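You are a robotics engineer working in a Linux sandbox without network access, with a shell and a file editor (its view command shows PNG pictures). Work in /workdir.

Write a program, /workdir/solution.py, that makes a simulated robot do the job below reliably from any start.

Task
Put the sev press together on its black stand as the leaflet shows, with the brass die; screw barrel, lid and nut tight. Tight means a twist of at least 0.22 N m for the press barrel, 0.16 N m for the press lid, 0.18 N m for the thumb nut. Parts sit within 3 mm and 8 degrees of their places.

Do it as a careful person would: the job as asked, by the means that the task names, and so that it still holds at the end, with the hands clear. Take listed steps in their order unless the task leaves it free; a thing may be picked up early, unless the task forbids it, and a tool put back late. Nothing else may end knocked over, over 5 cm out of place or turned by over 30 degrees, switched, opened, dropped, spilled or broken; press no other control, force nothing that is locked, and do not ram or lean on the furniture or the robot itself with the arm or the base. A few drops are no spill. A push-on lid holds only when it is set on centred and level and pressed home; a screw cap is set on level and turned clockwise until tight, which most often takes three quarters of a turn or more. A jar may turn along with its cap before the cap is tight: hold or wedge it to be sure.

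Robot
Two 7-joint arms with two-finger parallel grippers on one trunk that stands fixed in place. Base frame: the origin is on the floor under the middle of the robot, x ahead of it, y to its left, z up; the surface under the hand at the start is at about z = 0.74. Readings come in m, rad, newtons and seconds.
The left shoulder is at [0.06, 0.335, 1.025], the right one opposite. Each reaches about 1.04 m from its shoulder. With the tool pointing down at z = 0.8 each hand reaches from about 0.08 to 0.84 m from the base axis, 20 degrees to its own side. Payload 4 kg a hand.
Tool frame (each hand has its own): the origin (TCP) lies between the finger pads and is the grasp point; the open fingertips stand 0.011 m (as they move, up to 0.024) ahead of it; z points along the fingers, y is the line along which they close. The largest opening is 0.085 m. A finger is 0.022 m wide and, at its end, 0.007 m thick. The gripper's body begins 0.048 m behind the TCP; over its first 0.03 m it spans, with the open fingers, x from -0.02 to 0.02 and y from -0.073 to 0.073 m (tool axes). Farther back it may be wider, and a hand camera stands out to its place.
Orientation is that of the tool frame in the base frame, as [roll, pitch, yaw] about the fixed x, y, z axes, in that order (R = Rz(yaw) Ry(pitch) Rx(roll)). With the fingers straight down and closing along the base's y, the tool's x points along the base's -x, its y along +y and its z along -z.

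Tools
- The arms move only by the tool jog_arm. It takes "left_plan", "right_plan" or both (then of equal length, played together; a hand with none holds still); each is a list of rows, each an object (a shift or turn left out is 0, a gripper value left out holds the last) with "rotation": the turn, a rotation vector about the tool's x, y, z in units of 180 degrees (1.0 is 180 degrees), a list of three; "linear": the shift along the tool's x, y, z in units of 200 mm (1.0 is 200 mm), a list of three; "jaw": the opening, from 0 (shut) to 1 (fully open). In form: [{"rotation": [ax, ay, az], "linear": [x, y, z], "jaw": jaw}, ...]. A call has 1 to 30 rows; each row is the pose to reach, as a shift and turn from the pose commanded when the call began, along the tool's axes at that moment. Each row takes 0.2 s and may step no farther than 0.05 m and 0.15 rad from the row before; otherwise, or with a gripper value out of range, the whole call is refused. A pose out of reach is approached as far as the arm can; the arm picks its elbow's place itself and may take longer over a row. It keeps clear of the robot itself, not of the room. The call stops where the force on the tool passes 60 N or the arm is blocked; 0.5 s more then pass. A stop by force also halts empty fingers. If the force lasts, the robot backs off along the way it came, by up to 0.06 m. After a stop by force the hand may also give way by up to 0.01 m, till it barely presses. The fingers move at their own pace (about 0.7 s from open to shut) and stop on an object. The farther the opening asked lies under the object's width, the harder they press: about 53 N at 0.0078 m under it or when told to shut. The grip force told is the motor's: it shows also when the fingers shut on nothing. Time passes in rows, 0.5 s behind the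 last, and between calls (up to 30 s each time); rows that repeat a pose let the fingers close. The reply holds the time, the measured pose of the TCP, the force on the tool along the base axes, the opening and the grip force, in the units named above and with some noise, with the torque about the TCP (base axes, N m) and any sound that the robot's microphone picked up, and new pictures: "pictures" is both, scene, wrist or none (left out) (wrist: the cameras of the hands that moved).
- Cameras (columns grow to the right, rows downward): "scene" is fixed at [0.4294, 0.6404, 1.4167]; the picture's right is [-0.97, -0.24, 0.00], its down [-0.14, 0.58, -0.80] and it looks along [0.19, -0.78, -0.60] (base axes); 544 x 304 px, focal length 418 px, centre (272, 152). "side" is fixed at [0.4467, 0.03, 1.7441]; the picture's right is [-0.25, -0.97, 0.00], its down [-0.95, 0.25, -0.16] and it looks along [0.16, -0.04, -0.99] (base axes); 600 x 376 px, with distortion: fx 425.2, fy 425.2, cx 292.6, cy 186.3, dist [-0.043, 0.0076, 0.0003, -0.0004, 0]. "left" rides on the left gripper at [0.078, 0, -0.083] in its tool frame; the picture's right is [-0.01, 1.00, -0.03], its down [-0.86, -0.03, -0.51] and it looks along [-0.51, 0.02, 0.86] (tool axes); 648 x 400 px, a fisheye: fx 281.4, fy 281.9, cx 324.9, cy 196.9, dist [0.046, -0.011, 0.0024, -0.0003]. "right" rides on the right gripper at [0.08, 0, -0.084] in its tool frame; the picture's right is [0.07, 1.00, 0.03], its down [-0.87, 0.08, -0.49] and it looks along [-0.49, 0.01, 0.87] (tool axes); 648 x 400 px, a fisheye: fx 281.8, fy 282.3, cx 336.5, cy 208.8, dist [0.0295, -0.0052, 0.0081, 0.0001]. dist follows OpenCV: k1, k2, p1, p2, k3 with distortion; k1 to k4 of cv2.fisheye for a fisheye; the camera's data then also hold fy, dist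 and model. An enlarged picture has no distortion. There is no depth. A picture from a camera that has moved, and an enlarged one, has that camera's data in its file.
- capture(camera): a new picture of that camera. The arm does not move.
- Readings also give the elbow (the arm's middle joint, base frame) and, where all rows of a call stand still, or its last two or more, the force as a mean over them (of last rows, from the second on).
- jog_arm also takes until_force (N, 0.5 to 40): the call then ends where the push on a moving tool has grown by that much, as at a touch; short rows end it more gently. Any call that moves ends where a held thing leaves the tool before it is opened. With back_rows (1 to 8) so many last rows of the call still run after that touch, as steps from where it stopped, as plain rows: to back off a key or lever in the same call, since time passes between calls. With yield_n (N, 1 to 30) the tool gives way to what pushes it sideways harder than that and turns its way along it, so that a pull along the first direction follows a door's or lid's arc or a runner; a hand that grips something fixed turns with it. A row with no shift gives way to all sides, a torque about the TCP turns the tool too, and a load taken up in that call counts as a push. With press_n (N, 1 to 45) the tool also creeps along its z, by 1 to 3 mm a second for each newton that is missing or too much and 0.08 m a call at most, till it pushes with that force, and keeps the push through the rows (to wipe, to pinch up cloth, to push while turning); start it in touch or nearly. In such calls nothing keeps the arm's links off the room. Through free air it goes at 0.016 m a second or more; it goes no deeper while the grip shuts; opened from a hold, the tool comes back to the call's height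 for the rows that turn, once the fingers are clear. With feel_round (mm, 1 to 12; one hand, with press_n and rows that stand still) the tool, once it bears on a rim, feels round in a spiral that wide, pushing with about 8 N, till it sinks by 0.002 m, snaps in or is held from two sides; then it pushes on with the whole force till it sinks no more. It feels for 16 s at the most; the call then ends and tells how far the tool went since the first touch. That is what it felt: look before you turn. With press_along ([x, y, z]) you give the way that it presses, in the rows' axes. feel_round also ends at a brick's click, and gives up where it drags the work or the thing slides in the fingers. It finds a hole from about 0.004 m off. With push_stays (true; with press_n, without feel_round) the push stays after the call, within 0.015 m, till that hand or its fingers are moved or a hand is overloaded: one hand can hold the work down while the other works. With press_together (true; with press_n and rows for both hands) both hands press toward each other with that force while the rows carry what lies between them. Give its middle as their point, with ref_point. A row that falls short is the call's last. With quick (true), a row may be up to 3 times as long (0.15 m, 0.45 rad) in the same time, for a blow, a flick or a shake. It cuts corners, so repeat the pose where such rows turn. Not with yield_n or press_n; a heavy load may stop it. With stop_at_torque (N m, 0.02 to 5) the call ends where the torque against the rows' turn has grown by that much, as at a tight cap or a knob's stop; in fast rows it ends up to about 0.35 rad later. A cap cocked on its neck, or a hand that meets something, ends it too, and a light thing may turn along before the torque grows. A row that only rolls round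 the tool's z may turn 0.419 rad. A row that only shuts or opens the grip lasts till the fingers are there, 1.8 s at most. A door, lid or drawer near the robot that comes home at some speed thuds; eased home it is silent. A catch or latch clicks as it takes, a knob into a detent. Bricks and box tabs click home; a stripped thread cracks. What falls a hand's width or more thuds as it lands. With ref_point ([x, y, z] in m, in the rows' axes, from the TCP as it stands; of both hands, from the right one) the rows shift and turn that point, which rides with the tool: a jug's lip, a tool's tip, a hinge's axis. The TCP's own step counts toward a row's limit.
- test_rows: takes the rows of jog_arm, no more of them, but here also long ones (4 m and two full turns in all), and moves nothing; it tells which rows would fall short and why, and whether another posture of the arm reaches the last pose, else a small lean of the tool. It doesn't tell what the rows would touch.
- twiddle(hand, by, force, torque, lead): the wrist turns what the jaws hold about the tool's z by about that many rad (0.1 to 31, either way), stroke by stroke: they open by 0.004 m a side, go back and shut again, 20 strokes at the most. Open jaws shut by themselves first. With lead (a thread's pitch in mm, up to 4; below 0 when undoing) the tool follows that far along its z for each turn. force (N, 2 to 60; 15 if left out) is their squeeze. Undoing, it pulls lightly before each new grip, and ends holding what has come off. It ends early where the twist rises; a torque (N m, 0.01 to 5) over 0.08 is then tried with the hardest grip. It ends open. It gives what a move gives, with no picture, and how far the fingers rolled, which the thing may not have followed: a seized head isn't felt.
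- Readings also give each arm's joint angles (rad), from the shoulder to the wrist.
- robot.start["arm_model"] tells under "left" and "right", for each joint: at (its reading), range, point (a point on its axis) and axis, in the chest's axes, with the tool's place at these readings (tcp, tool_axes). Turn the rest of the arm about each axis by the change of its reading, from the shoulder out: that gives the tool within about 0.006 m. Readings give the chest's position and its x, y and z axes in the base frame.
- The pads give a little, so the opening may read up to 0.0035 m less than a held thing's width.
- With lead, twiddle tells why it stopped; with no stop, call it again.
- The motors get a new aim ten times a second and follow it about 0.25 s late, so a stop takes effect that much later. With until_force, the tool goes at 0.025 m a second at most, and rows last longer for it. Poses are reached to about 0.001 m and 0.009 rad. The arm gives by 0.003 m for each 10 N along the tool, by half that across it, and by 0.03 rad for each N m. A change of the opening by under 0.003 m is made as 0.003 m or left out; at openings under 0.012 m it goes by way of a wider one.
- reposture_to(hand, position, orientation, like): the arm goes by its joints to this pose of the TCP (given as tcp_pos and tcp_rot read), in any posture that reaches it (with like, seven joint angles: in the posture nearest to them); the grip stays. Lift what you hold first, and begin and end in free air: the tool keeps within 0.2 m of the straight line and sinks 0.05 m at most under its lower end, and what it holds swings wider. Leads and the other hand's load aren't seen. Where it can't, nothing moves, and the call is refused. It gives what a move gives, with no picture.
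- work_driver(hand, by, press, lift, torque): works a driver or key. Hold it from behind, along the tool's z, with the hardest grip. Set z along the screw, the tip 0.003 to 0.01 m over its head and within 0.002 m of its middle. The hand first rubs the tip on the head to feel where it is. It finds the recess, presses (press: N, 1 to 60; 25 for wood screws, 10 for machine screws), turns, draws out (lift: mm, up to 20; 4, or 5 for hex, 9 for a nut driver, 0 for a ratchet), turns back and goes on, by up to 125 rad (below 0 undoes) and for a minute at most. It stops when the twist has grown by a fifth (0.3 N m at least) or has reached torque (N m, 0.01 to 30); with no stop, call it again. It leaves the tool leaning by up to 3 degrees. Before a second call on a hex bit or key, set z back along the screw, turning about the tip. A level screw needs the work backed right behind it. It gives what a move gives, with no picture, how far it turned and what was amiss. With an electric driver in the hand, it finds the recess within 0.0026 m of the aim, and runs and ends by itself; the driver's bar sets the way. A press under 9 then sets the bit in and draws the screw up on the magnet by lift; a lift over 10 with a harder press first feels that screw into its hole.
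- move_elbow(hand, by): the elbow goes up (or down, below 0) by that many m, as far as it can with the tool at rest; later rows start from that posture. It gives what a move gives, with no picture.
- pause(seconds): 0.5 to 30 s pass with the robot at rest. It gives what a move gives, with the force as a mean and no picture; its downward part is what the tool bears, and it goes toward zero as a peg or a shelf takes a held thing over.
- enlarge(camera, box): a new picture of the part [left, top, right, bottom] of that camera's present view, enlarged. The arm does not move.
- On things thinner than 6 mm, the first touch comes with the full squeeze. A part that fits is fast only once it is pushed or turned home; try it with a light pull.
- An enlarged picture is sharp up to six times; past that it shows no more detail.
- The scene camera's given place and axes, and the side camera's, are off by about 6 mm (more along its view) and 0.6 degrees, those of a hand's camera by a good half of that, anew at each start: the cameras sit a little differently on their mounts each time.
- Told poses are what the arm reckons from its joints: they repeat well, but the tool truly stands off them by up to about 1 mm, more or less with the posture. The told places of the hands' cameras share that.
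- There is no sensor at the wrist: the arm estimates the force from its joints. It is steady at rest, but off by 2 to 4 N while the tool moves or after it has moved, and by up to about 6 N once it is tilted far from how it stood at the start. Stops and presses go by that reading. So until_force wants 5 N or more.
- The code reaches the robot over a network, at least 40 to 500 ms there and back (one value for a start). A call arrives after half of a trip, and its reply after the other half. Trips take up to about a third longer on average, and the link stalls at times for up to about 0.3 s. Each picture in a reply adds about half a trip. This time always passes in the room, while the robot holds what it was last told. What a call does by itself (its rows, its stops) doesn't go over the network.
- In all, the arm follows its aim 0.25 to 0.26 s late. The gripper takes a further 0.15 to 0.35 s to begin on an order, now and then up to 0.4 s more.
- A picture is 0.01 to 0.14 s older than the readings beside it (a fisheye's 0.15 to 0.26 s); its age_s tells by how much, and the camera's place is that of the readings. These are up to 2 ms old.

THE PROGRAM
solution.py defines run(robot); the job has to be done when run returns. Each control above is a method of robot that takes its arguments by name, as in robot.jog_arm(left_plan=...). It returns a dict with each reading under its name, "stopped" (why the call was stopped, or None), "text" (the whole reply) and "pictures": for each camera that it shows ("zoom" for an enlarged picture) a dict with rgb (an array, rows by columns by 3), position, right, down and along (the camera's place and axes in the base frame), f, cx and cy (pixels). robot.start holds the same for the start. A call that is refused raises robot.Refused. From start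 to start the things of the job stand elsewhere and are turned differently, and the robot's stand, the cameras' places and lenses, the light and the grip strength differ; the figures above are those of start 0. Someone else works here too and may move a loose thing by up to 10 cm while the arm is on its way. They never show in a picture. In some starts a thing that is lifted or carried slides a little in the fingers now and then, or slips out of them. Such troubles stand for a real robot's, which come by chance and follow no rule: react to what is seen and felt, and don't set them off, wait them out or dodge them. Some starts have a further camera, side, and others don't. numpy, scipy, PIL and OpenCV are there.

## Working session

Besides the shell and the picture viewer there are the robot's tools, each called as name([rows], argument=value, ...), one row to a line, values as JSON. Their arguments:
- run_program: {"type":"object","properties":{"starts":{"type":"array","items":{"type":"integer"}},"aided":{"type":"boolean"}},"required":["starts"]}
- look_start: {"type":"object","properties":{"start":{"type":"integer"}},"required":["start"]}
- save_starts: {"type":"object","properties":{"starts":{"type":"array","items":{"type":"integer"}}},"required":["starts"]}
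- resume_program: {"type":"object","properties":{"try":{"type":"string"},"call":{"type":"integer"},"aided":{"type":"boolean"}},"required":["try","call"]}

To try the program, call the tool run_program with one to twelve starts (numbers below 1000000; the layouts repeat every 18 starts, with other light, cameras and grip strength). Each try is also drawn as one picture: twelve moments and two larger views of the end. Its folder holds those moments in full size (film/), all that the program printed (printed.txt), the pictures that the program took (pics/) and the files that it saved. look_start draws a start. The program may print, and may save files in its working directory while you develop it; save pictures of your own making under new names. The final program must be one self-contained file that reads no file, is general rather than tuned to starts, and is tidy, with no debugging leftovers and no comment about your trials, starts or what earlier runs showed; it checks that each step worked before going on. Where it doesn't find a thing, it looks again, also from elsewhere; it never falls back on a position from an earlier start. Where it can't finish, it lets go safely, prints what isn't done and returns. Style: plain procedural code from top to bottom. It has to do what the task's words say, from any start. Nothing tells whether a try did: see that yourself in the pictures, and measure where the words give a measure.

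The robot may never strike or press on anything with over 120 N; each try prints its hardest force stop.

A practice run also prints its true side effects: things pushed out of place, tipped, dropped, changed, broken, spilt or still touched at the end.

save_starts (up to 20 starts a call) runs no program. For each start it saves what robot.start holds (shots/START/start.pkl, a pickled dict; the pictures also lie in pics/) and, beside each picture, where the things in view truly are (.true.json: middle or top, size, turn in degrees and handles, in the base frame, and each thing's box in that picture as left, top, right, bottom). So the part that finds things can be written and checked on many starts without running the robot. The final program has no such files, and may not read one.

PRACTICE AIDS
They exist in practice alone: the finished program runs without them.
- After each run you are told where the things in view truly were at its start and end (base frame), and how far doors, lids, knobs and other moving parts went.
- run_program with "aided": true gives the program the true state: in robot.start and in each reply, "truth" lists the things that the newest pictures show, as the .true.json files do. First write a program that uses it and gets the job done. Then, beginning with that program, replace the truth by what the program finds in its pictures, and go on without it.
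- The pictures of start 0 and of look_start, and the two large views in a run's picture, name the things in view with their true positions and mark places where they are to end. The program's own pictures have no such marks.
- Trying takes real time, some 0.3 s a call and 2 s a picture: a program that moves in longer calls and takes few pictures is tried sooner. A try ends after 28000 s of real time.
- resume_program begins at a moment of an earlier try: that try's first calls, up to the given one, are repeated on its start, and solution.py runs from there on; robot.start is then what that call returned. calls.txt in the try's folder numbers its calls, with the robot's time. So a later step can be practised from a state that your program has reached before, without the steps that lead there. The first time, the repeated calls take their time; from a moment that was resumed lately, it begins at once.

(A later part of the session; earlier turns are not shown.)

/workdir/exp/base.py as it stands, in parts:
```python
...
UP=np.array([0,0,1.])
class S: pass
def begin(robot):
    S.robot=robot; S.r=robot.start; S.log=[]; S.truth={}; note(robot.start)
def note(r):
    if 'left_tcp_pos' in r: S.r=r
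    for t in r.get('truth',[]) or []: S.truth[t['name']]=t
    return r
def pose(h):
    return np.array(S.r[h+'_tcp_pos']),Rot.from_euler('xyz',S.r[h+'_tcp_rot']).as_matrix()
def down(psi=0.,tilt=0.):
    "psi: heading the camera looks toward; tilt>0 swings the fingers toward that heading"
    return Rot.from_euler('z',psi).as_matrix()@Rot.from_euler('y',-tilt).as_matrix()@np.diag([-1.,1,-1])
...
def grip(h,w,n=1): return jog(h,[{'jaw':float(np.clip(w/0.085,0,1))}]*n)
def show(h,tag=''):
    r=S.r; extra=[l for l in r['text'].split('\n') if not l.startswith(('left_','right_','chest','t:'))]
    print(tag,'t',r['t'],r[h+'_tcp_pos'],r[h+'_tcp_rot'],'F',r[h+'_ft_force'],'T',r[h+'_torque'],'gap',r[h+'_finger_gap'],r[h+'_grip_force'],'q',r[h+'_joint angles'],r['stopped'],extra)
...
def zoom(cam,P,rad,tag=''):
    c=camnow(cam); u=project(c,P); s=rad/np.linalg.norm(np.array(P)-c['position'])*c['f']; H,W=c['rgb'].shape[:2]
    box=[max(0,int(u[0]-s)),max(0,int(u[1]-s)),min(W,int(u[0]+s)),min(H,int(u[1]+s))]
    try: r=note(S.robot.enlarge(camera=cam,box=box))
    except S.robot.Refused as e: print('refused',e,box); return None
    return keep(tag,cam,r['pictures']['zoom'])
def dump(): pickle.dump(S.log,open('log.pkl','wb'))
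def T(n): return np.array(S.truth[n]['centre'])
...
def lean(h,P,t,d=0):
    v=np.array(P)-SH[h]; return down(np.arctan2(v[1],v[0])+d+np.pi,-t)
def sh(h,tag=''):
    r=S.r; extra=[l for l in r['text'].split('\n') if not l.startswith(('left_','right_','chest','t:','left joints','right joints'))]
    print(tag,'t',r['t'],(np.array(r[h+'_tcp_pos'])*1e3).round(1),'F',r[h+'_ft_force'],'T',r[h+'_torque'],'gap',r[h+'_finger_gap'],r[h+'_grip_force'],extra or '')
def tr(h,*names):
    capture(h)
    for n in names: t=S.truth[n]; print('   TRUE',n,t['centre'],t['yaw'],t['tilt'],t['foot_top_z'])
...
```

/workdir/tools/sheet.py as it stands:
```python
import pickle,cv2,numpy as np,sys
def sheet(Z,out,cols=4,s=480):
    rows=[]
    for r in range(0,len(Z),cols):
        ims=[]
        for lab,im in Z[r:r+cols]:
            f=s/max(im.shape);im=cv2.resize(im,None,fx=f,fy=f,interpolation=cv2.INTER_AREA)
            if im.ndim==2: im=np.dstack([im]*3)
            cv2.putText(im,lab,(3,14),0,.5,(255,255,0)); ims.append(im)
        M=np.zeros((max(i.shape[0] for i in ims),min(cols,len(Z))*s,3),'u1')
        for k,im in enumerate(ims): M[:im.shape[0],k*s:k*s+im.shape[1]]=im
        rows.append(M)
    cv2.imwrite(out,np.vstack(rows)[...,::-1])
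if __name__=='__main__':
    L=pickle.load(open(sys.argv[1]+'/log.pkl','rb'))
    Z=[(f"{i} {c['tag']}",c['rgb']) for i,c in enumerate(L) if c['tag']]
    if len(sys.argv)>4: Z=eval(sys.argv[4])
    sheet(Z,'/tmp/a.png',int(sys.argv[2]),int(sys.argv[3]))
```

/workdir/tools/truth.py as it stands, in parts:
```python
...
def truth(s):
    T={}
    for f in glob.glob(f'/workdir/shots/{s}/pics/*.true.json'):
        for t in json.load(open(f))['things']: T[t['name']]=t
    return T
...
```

View /tmp/a.png

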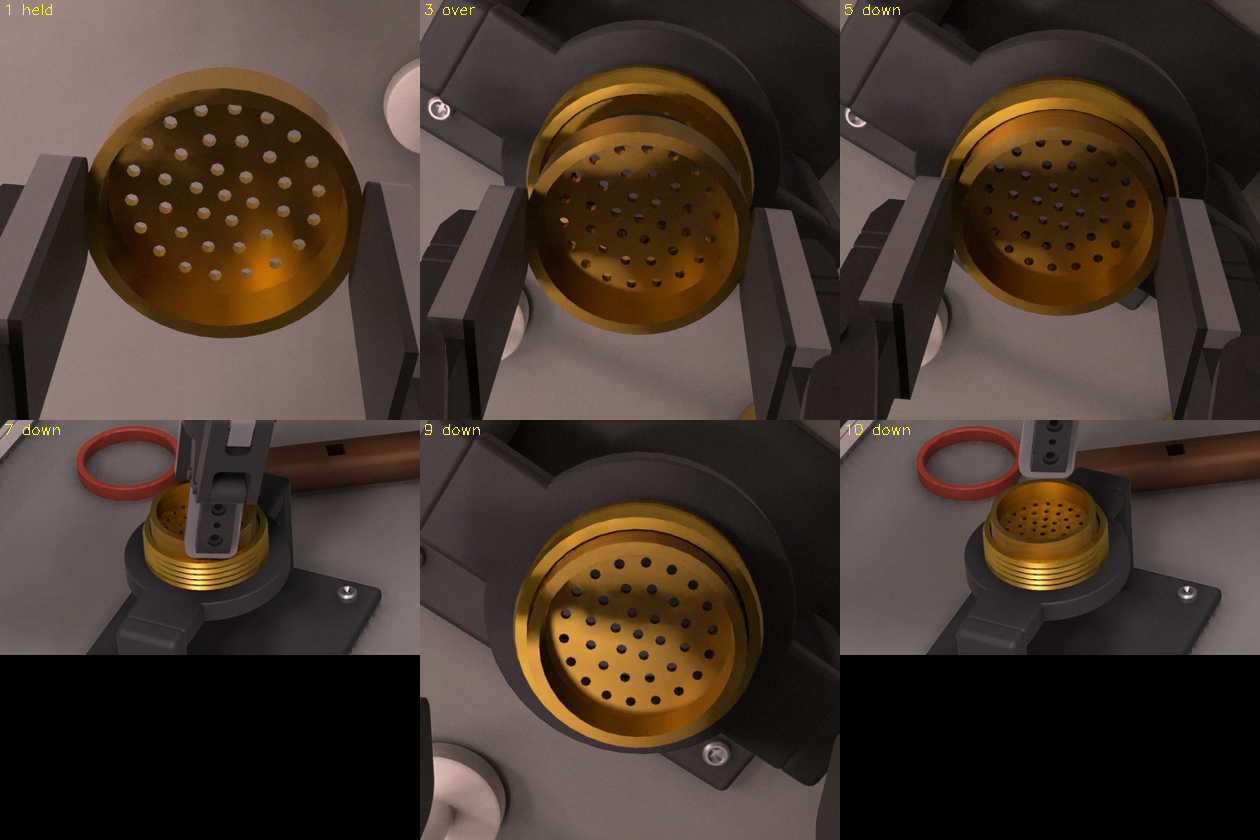

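```bash
cd /workdir; cat >> exp/base.py <<'E'
def tip(g): return np.interp(g,[0,.025,.045,.06,.07,.085],[.024,.0233,.0214,.0184,.0158,.0105])
CMD={}
def cmd(h):
    if h not in CMD: CMD[h]=pose(h)
    return CMD[h]
def rows_to(h,way,step=0.045,turn=0.14):
    p,R=cmd(h); out=[]
    for q,Q in way:
        q=np.array(q,float); w=Rot.from_matrix(Q@R.T).as_rotvec()
        n=max(1,int(np.ceil(max(np.linalg.norm(q-p)/step,np.linalg.norm(w)/turn))))
        out+=[(p+(q-p)*k/n,Rot.from_rotvec(w*k/n).as_matrix()@R) for k in range(1,n+1)]
        p,R=q,Q
    return out
def plan(h,ps,jaw=None):
    p0,R0=cmd(h)
    rows=[{'linear':(R0.T@(p-p0)/0.2).tolist(),'rotation':(Rot.from_matrix(R0.T@R).as_rotvec()/np.pi).tolist()} for p,R in ps]
    if jaw is not None:
        for r in rows: r['jaw']=float(np.clip(jaw/0.085,0,1))
    return rows
def move(h,*way,jaw=None,step=0.045,turn=0.14,**kw):
    ps=rows_to(h,way,step,turn)
    while ps:
        r=note(S.robot.jog_arm(**{h+'_plan':plan(h,ps[:30],jaw)},**kw)); CMD[h]=ps[:30][-1]; ps=ps[30:]
        e=np.linalg.norm(CMD[h][0]-pose(h)[0]); a=Rot.from_matrix(CMD[h][1]@pose(h)[1].T).magnitude()
        if r['stopped'] or 'press_n' in kw: CMD[h]=pose(h); break
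        if e>.004 or a>.03: print('OFF',e,a,r['text'].split('\n')[-1]); CMD[h]=pose(h)
    return r
def exact(h,p,R):
    move(h,(p,R))
    for k in range(4):
        e=p-pose(h)[0]
        if np.linalg.norm(e)<.0005: break
        move(h,(p+e*.6,R)); CMD[h]=(p,R)
def ROT(a): return Rot.from_euler('z',a).as_matrix()
E
cat > exp/e3.py <<'E'
def run(robot):
    begin(robot); h='right'; n='sealing ring'
    neck=np.array([0.692,-0.0595,0.823]); tr(h,n)
    D=T(n); R=lean(h,D,0.15)
    move(h,(D+[0,0,.17],R),jaw=.066)
    exact(h,D+[0,0,.03]-R[:,2]*tip(.053),R)
    exact(h,D+[0,0,-.001]-R[:,2]*tip(.053),R); sh(h,'at')
    for g in (.0535,.050,.046,.058,.052):
        grip(h,g); sh(h,f'grip {g}'); tr(h,n); print(S.truth[n]['size']); zoom(h,D,.04,f'g {g}')
    p0=pose(h)[0]; off=R.T@(D-p0)
    move(h,(p0+[0,0,.13],R)); tr(h,n); sh(h); zoom(h,pose(h)[0]+R@off,.04,'held')
    R=lean(h,neck,.15); p=neck+[0,0,.004]-R@off
    move(h,(p+[0,0,.04],R)); exact(h,p+[0,0,.012],R); sh(h); tr(h,n); zoom(h,neck+[0,0,.01],.045,'over')
    move(h,(p+[0,0,-.005],R),step=.001,until_force=6); sh(h,'down'); tr(h,n); zoom(h,neck,.045,'down'); zoom('scene',neck,.05,'down')
    grip(h,.064); move(h,(p+[0,0,.05],R)); tr(h,n,'fine sev die'); zoom(h,neck,.045,'down'); zoom('scene',neck,.05,'down')
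    dump()
E
cat exp/base.py exp/e3.py > solution.py
```

```text
(no output)
```

resume_program(try="006_start0", call=77, aided=true)

```text
start 0: the program ran to its end; ended at 138 s after 48 calls; force stops 0; side effects: none; picture: runs/007_start0/film.png
truly, at the start (base frame, m): fine sev die middle [0.563, 0.061, 0.745], turned -4.0 degrees; sealing ring middle [0.779, -0.19, 0.744], turned 43.0 degrees; press plunger middle [0.579, -0.04, 0.818], turned 28.0 degrees; rubber buffer middle [0.504, -0.128, 0.747], turned -121.0 degrees; press handle middle [0.676, -0.208, 0.749], turned 25.0 degrees; steel washer middle [0.813, 0.058, 0.755], turned -103.0 degrees; press barrel middle [0.75, 0.161, 0.769], turned 156.0 degrees; press lid middle [0.581, -0.195, 0.749], turned -12.0 degrees; thumb nut middle [0.64, 0.054, 0.746], turned -4.0 degrees; star die middle [0.581, 0.133, 0.745], turned -91.0 degrees; ribbon die middle [0.591, 0.273, 0.745], turned -54.0 degrees; wide spacer middle [0.633, 0.376, 0.752], turned -109.0 degrees; narrow spacer middle [0.691, 0.331, 0.746], turned -97.0 degrees
truly, at the end (base frame, m): fine sev die middle [0.692, -0.06, 0.824], turned -18.0 degrees; sealing ring middle [0.692, -0.059, 0.826], turned 56.0 degrees; press plunger middle [0.579, -0.04, 0.818], turned 28.0 degrees; rubber buffer middle [0.504, -0.128, 0.747], turned -121.0 degrees; press handle middle [0.676, -0.208, 0.749], turned 25.0 degrees; steel washer middle [0.813, 0.058, 0.755], turned -103.0 degrees; press barrel middle [0.75, 0.161, 0.769], turned 156.0 degrees; press lid middle [0.581, -0.195, 0.749], turned -12.0 degrees; thumb nut middle [0.64, 0.054, 0.746], turned -4.0 degrees; washer rest middle [0.81, 0.062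, 0.747], turned -116.0 degrees; sev press leaflet middle [0.952, -0.073, 0.873], turned -97.0 degrees; star die middle [0.581, 0.133, 0.745], turned -91.0 degrees; ribbon die middle [0.591, 0.273, 0.745], turned -54.0 degrees; knurled nut middle [0.772, 0.292, 0.746], turned -68.0 degrees; narrow spacer middle [0.691, 0.331, 0.746], turned -97.0 degrees; end collar middle [0.609, 0.456, 0.744], turned -82.0 degrees
   TRUE sealing ring [0.779, -0.19, 0.744] 43.0 0 [0.74, 0.748]
at t 113.7 [ 776.1 -190.3  763.8] F [0.6, 0.3, 1.0] T [0.14, 0.17, -0.04] gap 0.066 0.2 
grip 0.0535 t 114.9 [ 776.1 -190.2  763.8] F [0.5, 0.4, 1.1] T [0.12, 0.16, -0.04] gap 0.054 0.0 
   TRUE sealing ring [0.779, -0.19, 0.744] 43.0 0 [0.74, 0.748]
[0.054, 0.054, 0.008]
grip 0.05 t 116.7 [ 776.2 -190.3  763.9] F [0.7, 0.4, 1.3] T [0.11, 0.16, -0.03] gap 0.0508 1.1 
   TRUE sealing ring [0.779, -0.19, 0.744] 43.0 0 [0.74, 0.748]
[0.054, 0.054, 0.008]
grip 0.046 t 118.1 [ 776.1 -190.5  763.9] F [0.6, 0.0, 1.9] T [0.09, 0.15, 0.01] gap 0.0456 1.1 
   TRUE sealing ring [0.779, -0.191, 0.744] 43.0 0 [0.74, 0.748]
[0.054, 0.054, 0.008]
grip 0.058 t 119.7 [ 776.  -190.4  763.7] F [0.5, 0.2, 1.4] T [0.11, 0.18, 0.01] gap 0.0584 0.0 
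   TRUE sealing ring [0.779, -0.191, 0.744] 44.0 0 [0.74, 0.748]
[0.054, 0.054, 0.008]
grip 0.052 t 121.3 [ 776.  -190.3  763.7] F [0.5, 0.2, 1.4] T [0.1, 0.17, 0.01] gap 0.0528 0.6 
   TRUE sealing ring [0.779, -0.191, 0.744] 44.0 0 [0.74, 0.748]
[0.054, 0.054, 0.008]
   TRUE sealing ring [0.779, -0.191, 0.875] 44.0 0 [0.871, 0.879]
 t 123.0 [ 775.5 -191.7  894. ] F [0.0, -1.0, 0.3] T [0.35, -0.11, 0.13] gap 0.0528 0.1 
 t 129.2 [688.  -60.1 858.9] F [0.3, -1.0, 1.2] T [0.27, 0.07, 0.18] gap 0.0528 0.8 
   TRUE sealing ring [0.691, -0.059, 0.84] 56.0 0 [0.835, 0.844]
down t 133.9 [688.9 -60.2 842.3] F [0.3, -1.3, 3.3] T [0.4, 0.1, 0.21] gap 0.0528 0.8 
   TRUE sealing ring [0.692, -0.059, 0.826] 56.0 0 [0.822, 0.83]
   TRUE sealing ring [0.692, -0.059, 0.826] 56.0 0 [0.822, 0.83]
   TRUE fine sev die [0.692, -0.06, 0.824] -18.0 0 [0.819, 0.83]
```

```bash
cd /workdir; python3 tools/sheet.py runs/007_start0 4 380 "[Z[i] for i in (2,5,6,7,8,9,10)]"; tail -3 runs/007_start0/calls.txt
```

```text
123 137.2 s capture
124 137.4 s enlarge
125 137.6 s enlarge
```

View /tmp/a.png

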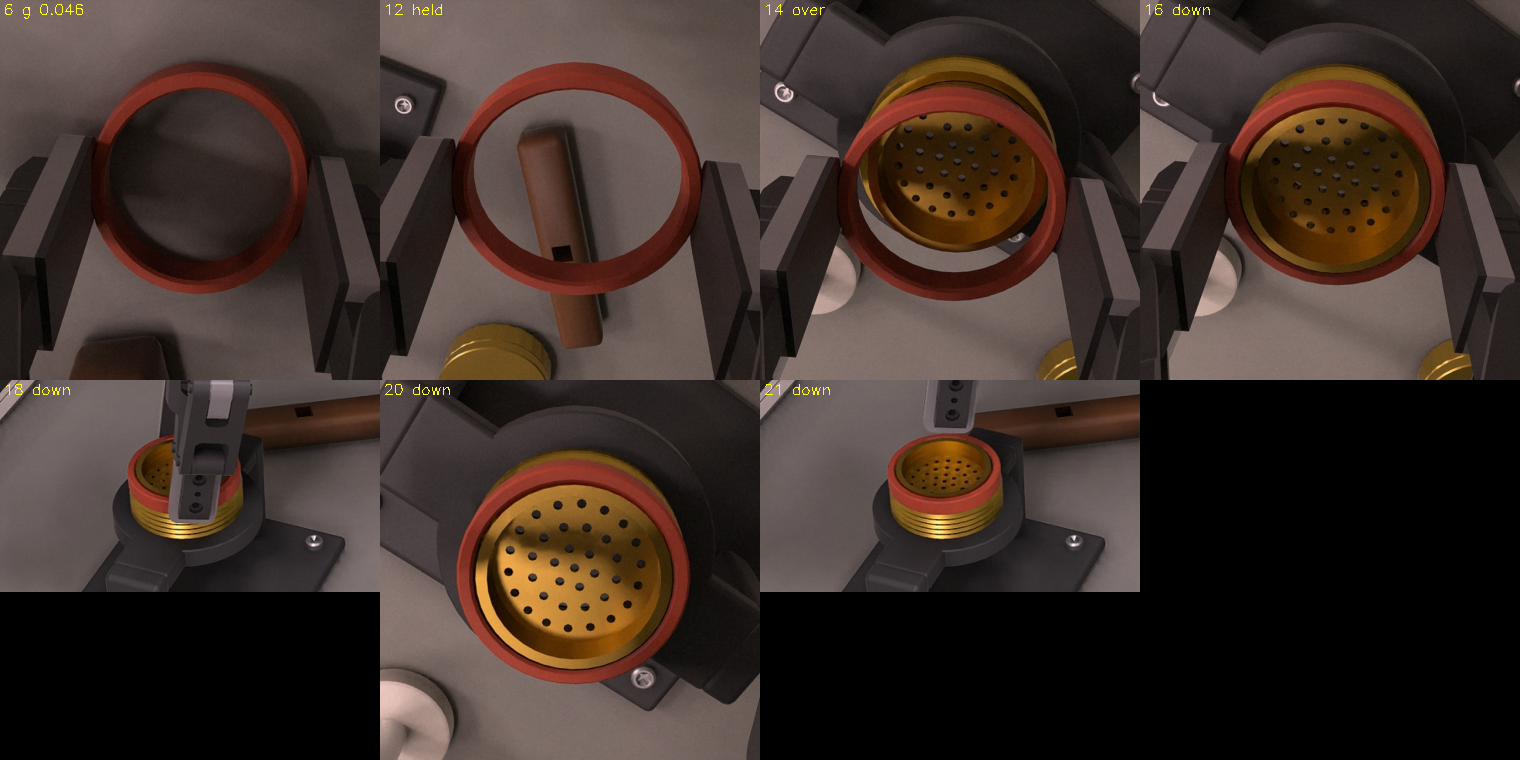

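```bash
cd /workdir; cat >> exp/base.py <<'E'
def hand(head,t=0): return down(head+np.pi,-t)
def dirv(a): return np.array([np.cos(a),np.sin(a),0])
E
cat > exp/e4.py <<'E'
def run(robot):
    begin(robot); h='left'; n='press barrel'
    neck=np.array([0.692,-0.0595,0.822]); tr('right',n)
    move('right',(neck+[0,0,.15],hand(.4,.2)),([.45,-.4,1.05],hand(0,0)))
    D=T(n); top=np.radians(156); R=hand(top+np.pi,0.05)
    move(h,([.5,.3,1.0],R),(D+[0,0,.1],R),(D+[0,0,.01],R),jaw=.075); sh(h)
    grip(h,.044); sh(h,'grip'); tr(h,n); zoom(h,D,.08,'g')
    F=np.array([.42,.15,D[2]]); top2=-1.7; R2=hand(top2+np.pi,.05)
    move(h,(D+[0,0,.12],R),(F+[0,0,.12],R2),(F+[0,0,.02],R2)); sh(h); tr(h,n)
    move(h,(F,R2),step=.002,until_force=6); sh(h,'set')
    grip(h,.075); move(h,(F+[0,0,.12],R2)); tr(h,n); note(robot.pause(seconds=2)); tr(h,n)
    D=T(n); top2=np.radians(S.truth[n]['yaw']); ax=dirv(top2)*np.cos(.05)-UP*np.sin(.05)
    G=D+ax*.022; a=np.radians(43); R=hand(top2,-a); p=G-R[:,2]*.008
    move(h,(G+[0,0,.15],hand(0,0)),(G+[0,0,.15],hand(top2,0)),(p+[0,0,.08],R),(p,R)); show(h,'at')
    grip(h,.044); sh(h,'grip'); tr(h,n); zoom(h,G+ax*.04,.04,'held'); zoom('scene',G+[0,-.05,.05],.2,'g'); zoom('side',G+[0,-.05,.05],.2,'g')
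    p0,R0=pose(h); off=R0.T@(T(n)-ax*.0595-p0)
    t=np.pi/2+.05-a
    move(h,(p+[0,0,.15],R),(p+[.1,0,.28],hand(top2,t*.3))); show(h)
    R=lean(h,neck,t); p=neck-R@off
    move(h,(p+[0,0.05,.1],R),(p+[0,0,.04],R)); exact(h,p+[0,0,.015],R); show(h); tr(h,n); zoom(h,neck+[0,0,.134],.04,'over'); zoom('scene',neck+[0,0,.06],.12,'over')
    print(pose(h)[0]+pose(h)[1]@off)
    move(h,(p+[0,0,-.02],R),step=.0015,until_force=7); sh(h,'down'); tr(h,n,'sealing ring');zoom(h,neck+[0,0,.12],.04,'down'); zoom('scene',neck+[0,0,.06],.12,'down')
    print(pose(h)[0]+pose(h)[1]@off)
    dump()
E
cat exp/base.py exp/e4.py > solution.py
```

```text
(no output)
```

resume_program(try="007_start0", call=122, aided=true)

```text
start 0: the program ran to its end; ended at 186 s after 36 calls; force stops 0; side effects: none; picture: runs/008_start0/film.png
truly, at the start (base frame, m): fine sev die middle [0.563, 0.061, 0.745], turned -4.0 degrees; sealing ring middle [0.779, -0.19, 0.744], turned 43.0 degrees; press plunger middle [0.579, -0.04, 0.818], turned 28.0 degrees; rubber buffer middle [0.504, -0.128, 0.747], turned -121.0 degrees; press handle middle [0.676, -0.208, 0.749], turned 25.0 degrees; steel washer middle [0.813, 0.058, 0.755], turned -103.0 degrees; press barrel middle [0.75, 0.161, 0.769], turned 156.0 degrees; press lid middle [0.581, -0.195, 0.749], turned -12.0 degrees; thumb nut middle [0.64, 0.054, 0.746], turned -4.0 degrees; star die middle [0.581, 0.133, 0.745], turned -91.0 degrees; ribbon die middle [0.591, 0.273, 0.745], turned -54.0 degrees; wide spacer middle [0.633, 0.376, 0.752], turned -109.0 degrees; narrow spacer middle [0.691, 0.331, 0.746], turned -97.0 degrees
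truly, at the end (base frame, m): fine sev die middle [0.692, -0.06, 0.824], turned -18.0 degrees; sealing ring middle [0.692, -0.059, 0.826], turned 56.0 degrees; press plunger middle [0.579, -0.04, 0.818], turned 28.0 degrees; rubber buffer middle [0.504, -0.128, 0.747], turned -121.0 degrees; press handle middle [0.676, -0.208, 0.749], turned 25.0 degrees; steel washer middle [0.813, 0.058, 0.755], turned -103.0 degrees; press barrel middle [0.349, 0.22, 0.769], turned -37.0 degrees; press lid middle [0.581, -0.195, 0.749], turned -12.0 degrees; thumb nut middle [0.64, 0.054, 0.746], turned -4.0 degrees; washer rest middle [0.81, 0.062, 0.747], turned -116.0 degrees; sev press leaflet middle [0.952, -0.073, 0.873], turned -97.0 degrees; star die middle [0.581, 0.133, 0.745], turned -91.0 degrees; ribbon die middle [0.591, 0.273, 0.745], turned -54.0 degrees; knurled nut middle [0.772, 0.292, 0.746], turned -68.0 degrees
   TRUE press barrel [0.75, 0.161, 0.769] 156.0 93 [0.735, 0.803]
 t 144.8 [751.4 161.4 781.1] F [0.5, 0.1, 0.6] T [-0.08, 0.01, -0.07] gap 0.0752 0.1 
grip t 146.8 [749.5 161.3 780. ] F [-1.5, -1.1, -0.2] T [0.13, -0.07, 0.09] gap 0.0508 41.0 
   TRUE press barrel [0.75, 0.161, 0.769] 163.0 93 [0.735, 0.803]
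 t 151.8 [420.4 149.9 789. ] F [-0.7, -0.9, -2.3] T [0.16, 0.04, 0.12] gap 0.0508 41.6 
   TRUE press barrel [0.42, 0.151, 0.778] -88.0 93 [0.744, 0.812]
set t 154.5 [420.8 149.2 779.8] F [-1.1, -0.5, -4.0] T [0.03, -0.12, -0.01] gap 0.0508 41.1 ["stopped in row 8 (left hand): the force on the tool changed by as much as was asked; the commanded pose now lies on the row's line, as far along as the tool got"]
   TRUE press barrel [0.423, 0.15, 0.769] -38.0 93 [0.732, 0.805]
   TRUE press barrel [0.423, 0.15, 0.769] -38.0 93 [0.732, 0.805]
at t 165.8 [0.4438, 0.1333, 0.773] [3.133, 0.754, -0.667] F [2.5, -0.4, -2.0] T [0.22, 0.51, 0.32] gap 0.0756 0.0 q [0.482, 1.183, -0.117, 1.03, 0.168, 1.689, 0.047] None ["left joints allow a turn about the tool's z of: [3.491, -3.84]"]
grip t 167.3 [444.  133.5 773.4] F [1.8, -0.3, -1.9] T [0.33, 0.38, 0.32] gap 0.0444 0.0 
   TRUE press barrel [0.349, 0.22, 0.769] -37.0 93 [0.723, 0.815]
 t 171.6 [0.5445, 0.1349, 1.0543] [3.138, -0.264, -0.66] F [-0.7, -0.7, -0.3] T [0.08, -0.14, -0.15] gap 0.0444 0.0 q [0.173, 0.349, -0.222, 1.449, -0.003, 1.1, 0.288] None ["left joints allow a turn about the tool's z of: [3.665, -3.665]"]
 t 179.3 [0.6764, -0.0626, 1.0242] [-3.142, -0.868, -0.548] F [-2.7, 0.1, 0.4] T [0.24, -0.17, -0.06] gap 0.0444 0.0 q [0.572, 0.557, 0.0, 1.538, 0.106, 0.18, -0.12] None ["left joints allow a turn about the tool's z of: [4.189, -4.014]"]
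   TRUE press barrel [0.349, 0.22, 0.769] -37.0 93 [0.723, 0.815]
[ 0.69106547 -0.05968392  0.83700002]
down t 185.4 [676.6 -62.5 988.7] F [-2.3, -1.3, 0.9] T [0.28, -0.28, 0.44] gap 0.0444 0.1 
   TRUE press barrel [0.349, 0.22, 0.769] -37.0 93 [0.723, 0.815]
   TRUE sealing ring [0.692, -0.059, 0.826] 56.0 0 [0.822, 0.83]
[ 0.69126547 -0.05958392  0.80150002]
```

```bash
cd /workdir; D=$(ls -d runs/* | tail -1); python3 tools/sheet.py $D 4 420; grep jog $D/calls.txt | tail -1
```

```text
155 185.4 s jog_arm
```

View /tmp/a.png

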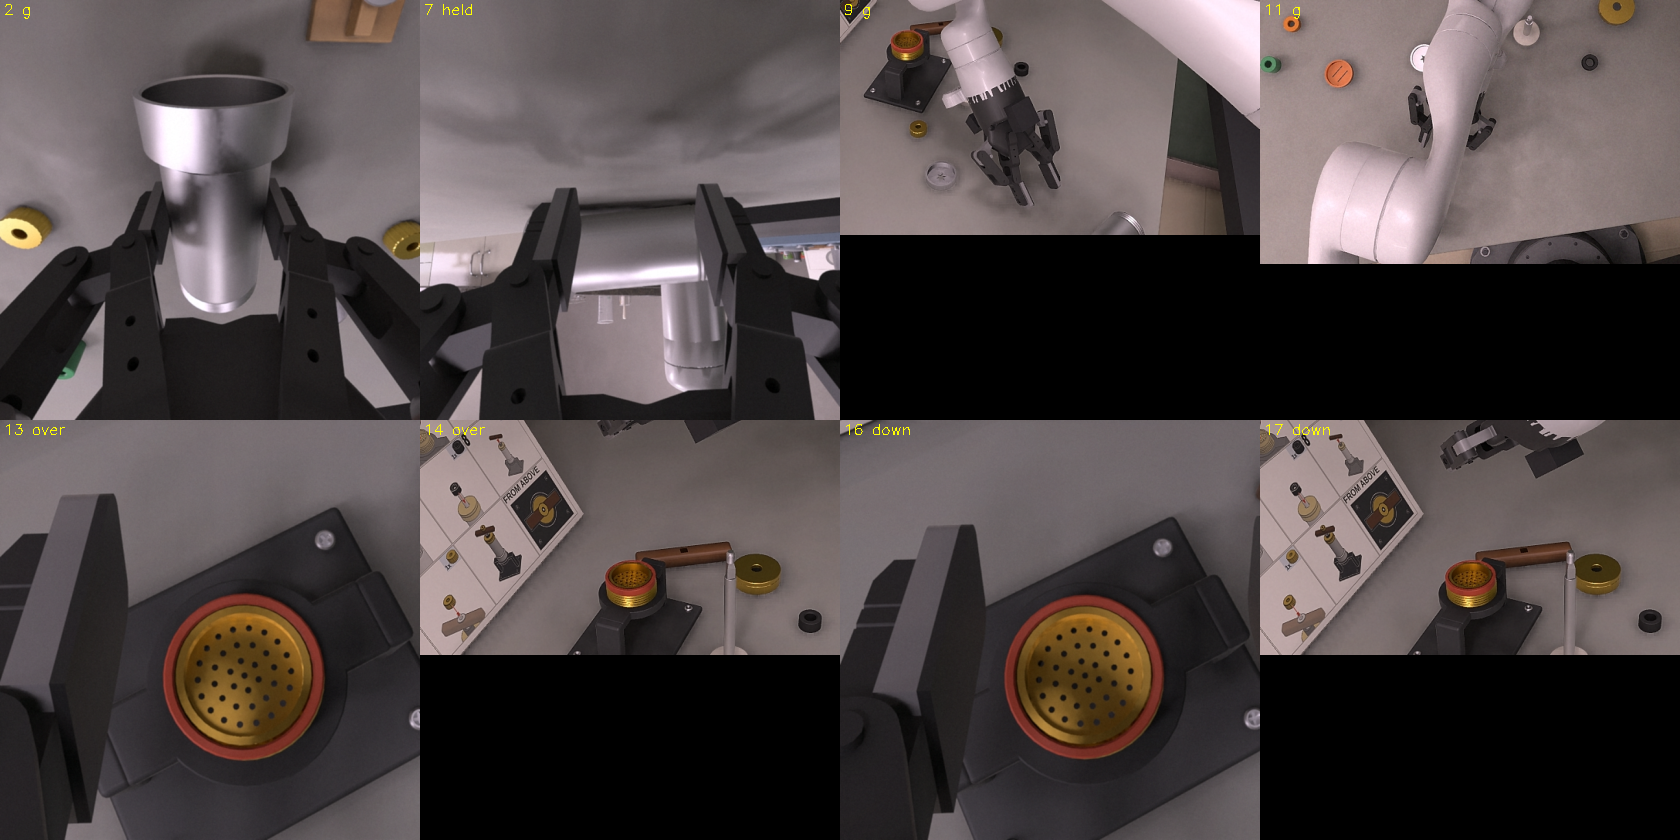

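```bash
cd /workdir; sed -n '123,145p' runs/008_start0/calls.txt | tr '\n' ';'; python3 - <<'E'
s=open('exp/e4.py').read().split('\n')
i=[k for k,l in enumerate(s) if 'top2=np.radians' in l][0]
s=s[:2]+["    neck=np.array([0.692,-0.0595,0.822]); tr(h,n)"]+[s[i].replace("np.radians(S.truth[n]['yaw'])","-1.7")]+s[i+1:]
open('exp/e5.py','w').write('\n'.join(s))
E
cat exp/base.py exp/e5.py > solution.py
```

```text
123 137.2 s capture;124 141.1 s jog_arm;125 144.8 s jog_arm;126 146.8 s jog_arm;127 146.9 s capture;128 147.1 s enlarge;129 151.8 s jog_arm;130 152.0 s capture;131 154.5 s jog_arm;132 155.9 s jog_arm;133 157.2 s jog_arm;134 157.3 s capture;135 160.2 s pause;136 160.3 s capture;137 165.8 s jog_arm;138 167.3 s jog_arm;139 167.5 s capture;140 167.7 s enlarge;141 167.9 s capture;142 168.1 s enlarge;143 168.3 s capture;144 168.5 s enlarge;145 171.6 s jog_arm;
```

resume_program(try="008_start0", call=136, aided=true)

```text
start 0: the program ran to its end; ended at 189 s after 22 calls; force stops 0; side effects: none; picture: runs/009_start0/film.png
truly, at the start (base frame, m): fine sev die middle [0.563, 0.061, 0.745], turned -4.0 degrees; sealing ring middle [0.779, -0.19, 0.744], turned 43.0 degrees; press plunger middle [0.579, -0.04, 0.818], turned 28.0 degrees; rubber buffer middle [0.504, -0.128, 0.747], turned -121.0 degrees; press handle middle [0.676, -0.208, 0.749], turned 25.0 degrees; steel washer middle [0.813, 0.058, 0.755], turned -103.0 degrees; press barrel middle [0.75, 0.161, 0.769], turned 156.0 degrees; press lid middle [0.581, -0.195, 0.749], turned -12.0 degrees; thumb nut middle [0.64, 0.054, 0.746], turned -4.0 degrees; star die middle [0.581, 0.133, 0.745], turned -91.0 degrees; ribbon die middle [0.591, 0.273, 0.745], turned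 -54.0 degrees; wide spacer middle [0.633, 0.376, 0.752], turned -109.0 degrees; narrow spacer middle [0.691, 0.331, 0.746], turned -97.0 degrees
truly, at the end (base frame, m): fine sev die middle [0.692, -0.06, 0.824], turned -18.0 degrees; sealing ring middle [0.692, -0.059, 0.826], turned 56.0 degrees; press plunger middle [0.579, -0.04, 0.818], turned 28.0 degrees; rubber buffer middle [0.504, -0.128, 0.747], turned -121.0 degrees; press handle middle [0.676, -0.208, 0.749], turned 25.0 degrees; steel washer middle [0.813, 0.058, 0.755], turned -103.0 degrees; press barrel middle [0.537, 0.016, 0.768], turned -3.0 degrees; press lid middle [0.581, -0.195, 0.749], turned -12.0 degrees; thumb nut middle [0.64, 0.054, 0.746], turned -4.0 degrees; washer rest middle [0.81, 0.062, 0.747], turned -116.0 degrees; star die middle [0.581, 0.133, 0.745], turned -91.0 degrees; sev press leaflet middle [0.952, -0.073, 0.873], turned -97.0 degrees; ribbon die middle [0.591, 0.273, 0.745], turned -54.0 degrees; knurled nut middle [0.772, 0.292, 0.746], turned -68.0 degrees; narrow spacer middle [0.691, 0.331, 0.746], turned -97.0 degrees
   TRUE press barrel [0.423, 0.15, 0.769] -38.0 93 [0.732, 0.805]
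at t 168.3 [0.4197, 0.1218, 0.7733] [-3.138, 0.754, -1.693] F [1.2, -0.4, -0.2] T [0.34, 0.49, 0.43] gap 0.0752 0.0 q [0.796, 1.004, -0.173, 1.525, 0.665, 1.311, 0.353] None ["left joints allow a turn about the tool's z of: [2.967, -4.887]"]
grip t 170.3 [419.5 122.  773.5] F [1.7, -0.3, -0.4] T [0.33, 0.54, 0.39] gap 0.0508 36.5 
   TRUE press barrel [0.423, 0.15, 0.768] -36.0 93 [0.732, 0.805]
 t 174.8 [0.52, 0.1229, 1.0536] [-3.141, -0.262, -1.696] F [-1.9, -1.0, 1.0] T [0.11, -0.33, -0.08] gap 0.0444 0.1 q [-0.012, 0.476, -0.457, 1.295, -0.051, 1.342, 1.314] stopped in row 12 (left hand): the held thing left the tool; the commanded pose is now the measured one ["left joints allow a turn about the tool's z of: [2.618, -4.712]", 'heard: thud', 'stopped in row 12 (left hand): the held thing left the tool; the commanded pose is now the measured one']
 t 182.0 [0.6857, -0.0561, 0.9242] [3.136, -0.869, -0.553] F [-3.2, -0.7, 2.0] T [0.45, -0.19, 0.2] gap 0.0444 0.1 q [0.504, 0.714, -0.068, 1.634, -0.344, -0.079, 0.374] None ["left joints allow a turn about the tool's z of: [6.109, -6.109]"]
   TRUE press barrel [0.537, 0.016, 0.768] -3.0 93 [0.722, 0.814]
[ 0.69130212 -0.05986848  0.83678062]
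down t 188.2 [685.9 -55.9 888.9] F [-2.8, -0.8, 0.4] T [0.18, -0.5, 0.15] gap 0.0444 0.0 
   TRUE press barrel [0.537, 0.016, 0.768] -3.0 93 [0.722, 0.814]
   TRUE sealing ring [0.692, -0.059, 0.826] 56.0 0 [0.822, 0.83]
[ 0.69150965 -0.05965726  0.80148062]
```

```bash
cd /workdir; D=$(ls -d runs/* | tail -1); python3 tools/sheet.py $D 4 420; grep jog $D/calls.txt | tail -1
```

```text
155 188.2 s jog_arm
```

View /tmp/a.png

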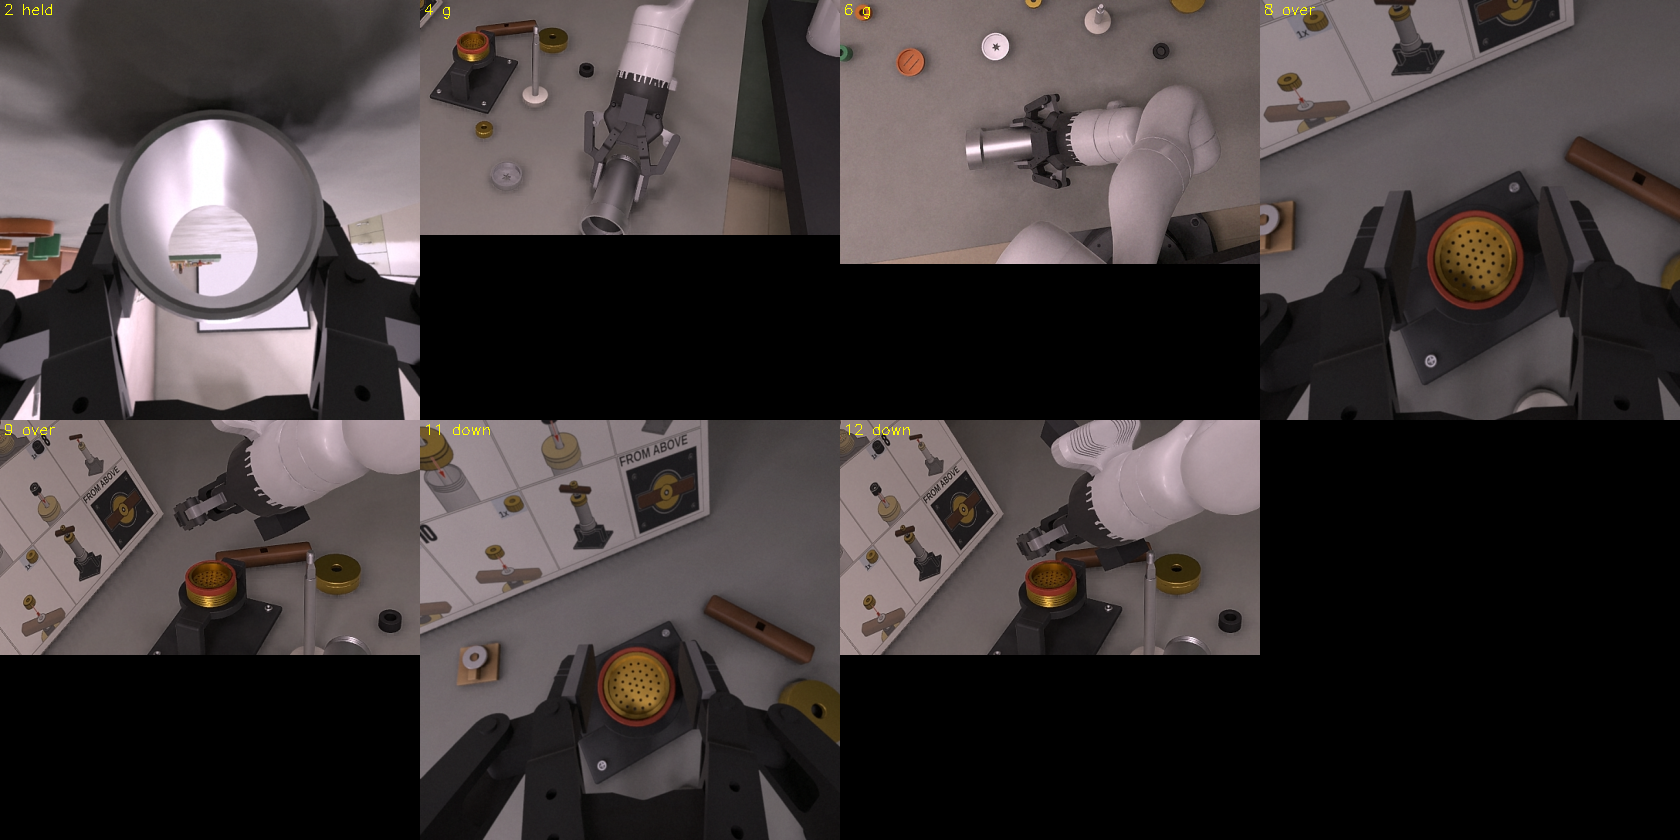

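```bash
cd /workdir; sed -n '137,147p' runs/009_start0/calls.txt | tr '\n' ';'; cat > exp/e5.py <<'E'
def run(robot):
    begin(robot); h='left'; n='press barrel'
    neck=np.array([0.692,-0.0595,0.822]); tr(h,n)
    D=T(n); top2=-1.7; ax=dirv(top2)*np.cos(.05)-UP*np.sin(.05); a=np.radians(43)
    p0,R0=pose(h); off=R0.T@(T(n)-ax*.0595-p0); p=p0
    t=np.pi/2+.05-a
    move(h,(p+[0,0,.08],R0)); sh(h); tr(h,n)
    move(h,(p+[0,0,.11],hand(top2,0))); sh(h); tr(h,n)
    move(h,(p+[0.1,0,.13],hand(-1.2,t))); sh(h); tr(h,n)
    R=lean(h,neck,t); p=neck-R@off
    move(h,(p+[0,0.1,.04],R),(p+[0,0,.04],R)); exact(h,p+[0,0,.015],R); show(h); tr(h,n); zoom(h,neck+[0,0,.134],.04,'over'); zoom('scene',neck+[0,0,.12],.14,'over');zoom('side',neck+[0,0,.12],.14,'over')
    print(pose(h)[0]+pose(h)[1]@off)
    move(h,(p+[0,0,-.02],R),step=.0015,until_force=7); sh(h,'down'); tr(h,n,'sealing ring');zoom(h,neck+[0,0,.12],.04,'down'); zoom('scene',neck+[0,0,.06],.12,'down')
    print(pose(h)[0]+pose(h)[1]@off)
    dump()
E
cat exp/base.py exp/e5.py > solution.py
```

```text
137 160.6 s capture;138 167.3 s jog_arm;139 168.3 s jog_arm;140 170.3 s jog_arm;141 170.4 s capture;142 170.6 s enlarge;143 170.9 s capture;144 171.1 s enlarge;145 171.2 s capture;146 171.5 s enlarge;147 174.8 s jog_arm;
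```

resume_program(try="009_start0", call=139, aided=true)

```text
start 0: the program ran to its end; ended at 187 s after 21 calls; force stops 0; side effects: none; picture: runs/010_start0/film.png
truly, at the start (base frame, m): fine sev die middle [0.563, 0.061, 0.745], turned -4.0 degrees; sealing ring middle [0.779, -0.19, 0.744], turned 43.0 degrees; press plunger middle [0.579, -0.04, 0.818], turned 28.0 degrees; rubber buffer middle [0.504, -0.128, 0.747], turned -121.0 degrees; press handle middle [0.676, -0.208, 0.749], turned 25.0 degrees; steel washer middle [0.813, 0.058, 0.755], turned -103.0 degrees; press barrel middle [0.75, 0.161, 0.769], turned 156.0 degrees; press lid middle [0.581, -0.195, 0.749], turned -12.0 degrees; thumb nut middle [0.64, 0.054, 0.746], turned -4.0 degrees; star die middle [0.581, 0.133, 0.745], turned -91.0 degrees; ribbon die middle [0.591, 0.273, 0.745], turned -54.0 degrees; wide spacer middle [0.633, 0.376, 0.752], turned -109.0 degrees; narrow spacer middle [0.691, 0.331, 0.746], turned -97.0 degrees
truly, at the end (base frame, m): fine sev die middle [0.692, -0.06, 0.824], turned -18.0 degrees; sealing ring middle [0.692, -0.059, 0.826], turned 56.0 degrees; press plunger middle [0.579, -0.04, 0.818], turned 28.0 degrees; rubber buffer middle [0.504, -0.128, 0.747], turned -121.0 degrees; press handle middle [0.676, -0.208, 0.749], turned 25.0 degrees; steel washer middle [0.813, 0.058, 0.755], turned -103.0 degrees; press barrel middle [0.423, 0.15, 0.769], turned -38.0 degrees; press lid middle [0.581, -0.195, 0.749], turned -12.0 degrees; thumb nut middle [0.64, 0.054, 0.746], turned -4.0 degrees; washer rest middle [0.81, 0.062, 0.747], turned -116.0 degrees; star die middle [0.581, 0.133, 0.745], turned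 -91.0 degrees; sev press leaflet middle [0.952, -0.073, 0.873], turned -97.0 degrees; ribbon die middle [0.591, 0.273, 0.745], turned -54.0 degrees; knurled nut middle [0.772, 0.292, 0.746], turned -68.0 degrees; narrow spacer middle [0.691, 0.331, 0.746], turned -97.0 degrees
   TRUE press barrel [0.423, 0.15, 0.769] -38.0 93 [0.732, 0.805]
 t 169.7 [419.7 122.8 853.5] F [1.3, -0.6, -1.5] T [0.36, 0.29, 0.33] gap 0.0752 0.1 
   TRUE press barrel [0.423, 0.15, 0.769] -38.0 93 [0.732, 0.805]
 t 171.8 [419.4 122.5 883.7] F [-0.6, -2.0, -0.9] T [0.35, 0.07, -0.19] gap 0.0752 0.0 
   TRUE press barrel [0.423, 0.15, 0.769] -38.0 93 [0.732, 0.805]
 t 174.2 [519.7 122.8 903.8] F [-2.5, -0.5, 2.0] T [0.29, -0.26, 0.2] gap 0.0752 0.1 
   TRUE press barrel [0.423, 0.15, 0.769] -38.0 93 [0.732, 0.805]
 t 179.2 [0.6869, -0.0561, 0.9244] [3.126, -0.873, -0.541] F [-2.8, 0.1, 1.0] T [0.12, -0.16, 0.16] gap 0.0752 0.0 q [0.405, 0.73, -0.225, 1.63, -0.894, -0.134, 0.984] None ["left joints allow a turn about the tool's z of: [6.109, -6.109]"]
   TRUE press barrel [0.423, 0.15, 0.769] -38.0 93 [0.732, 0.805]
[ 0.6915617  -0.06009977  0.83670431]
down t 186.0 [686.7 -56.7 889.4] F [-2.4, -1.0, 1.1] T [0.26, -0.26, 0.13] gap 0.0752 0.0 
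   TRUE press barrel [0.423, 0.15, 0.769] -38.0 93 [0.732, 0.805]
   TRUE sealing ring [0.692, -0.059, 0.826] 56.0 0 [0.822, 0.83]
[ 0.69135369 -0.06070908  0.80170431]
```

```bash
cd /workdir; D=$(ls -d runs/* | tail -1); python3 tools/sheet.py $D 3 480; grep jog $D/calls.txt | tail -1
```

```text
157 186.0 s jog_arm
```

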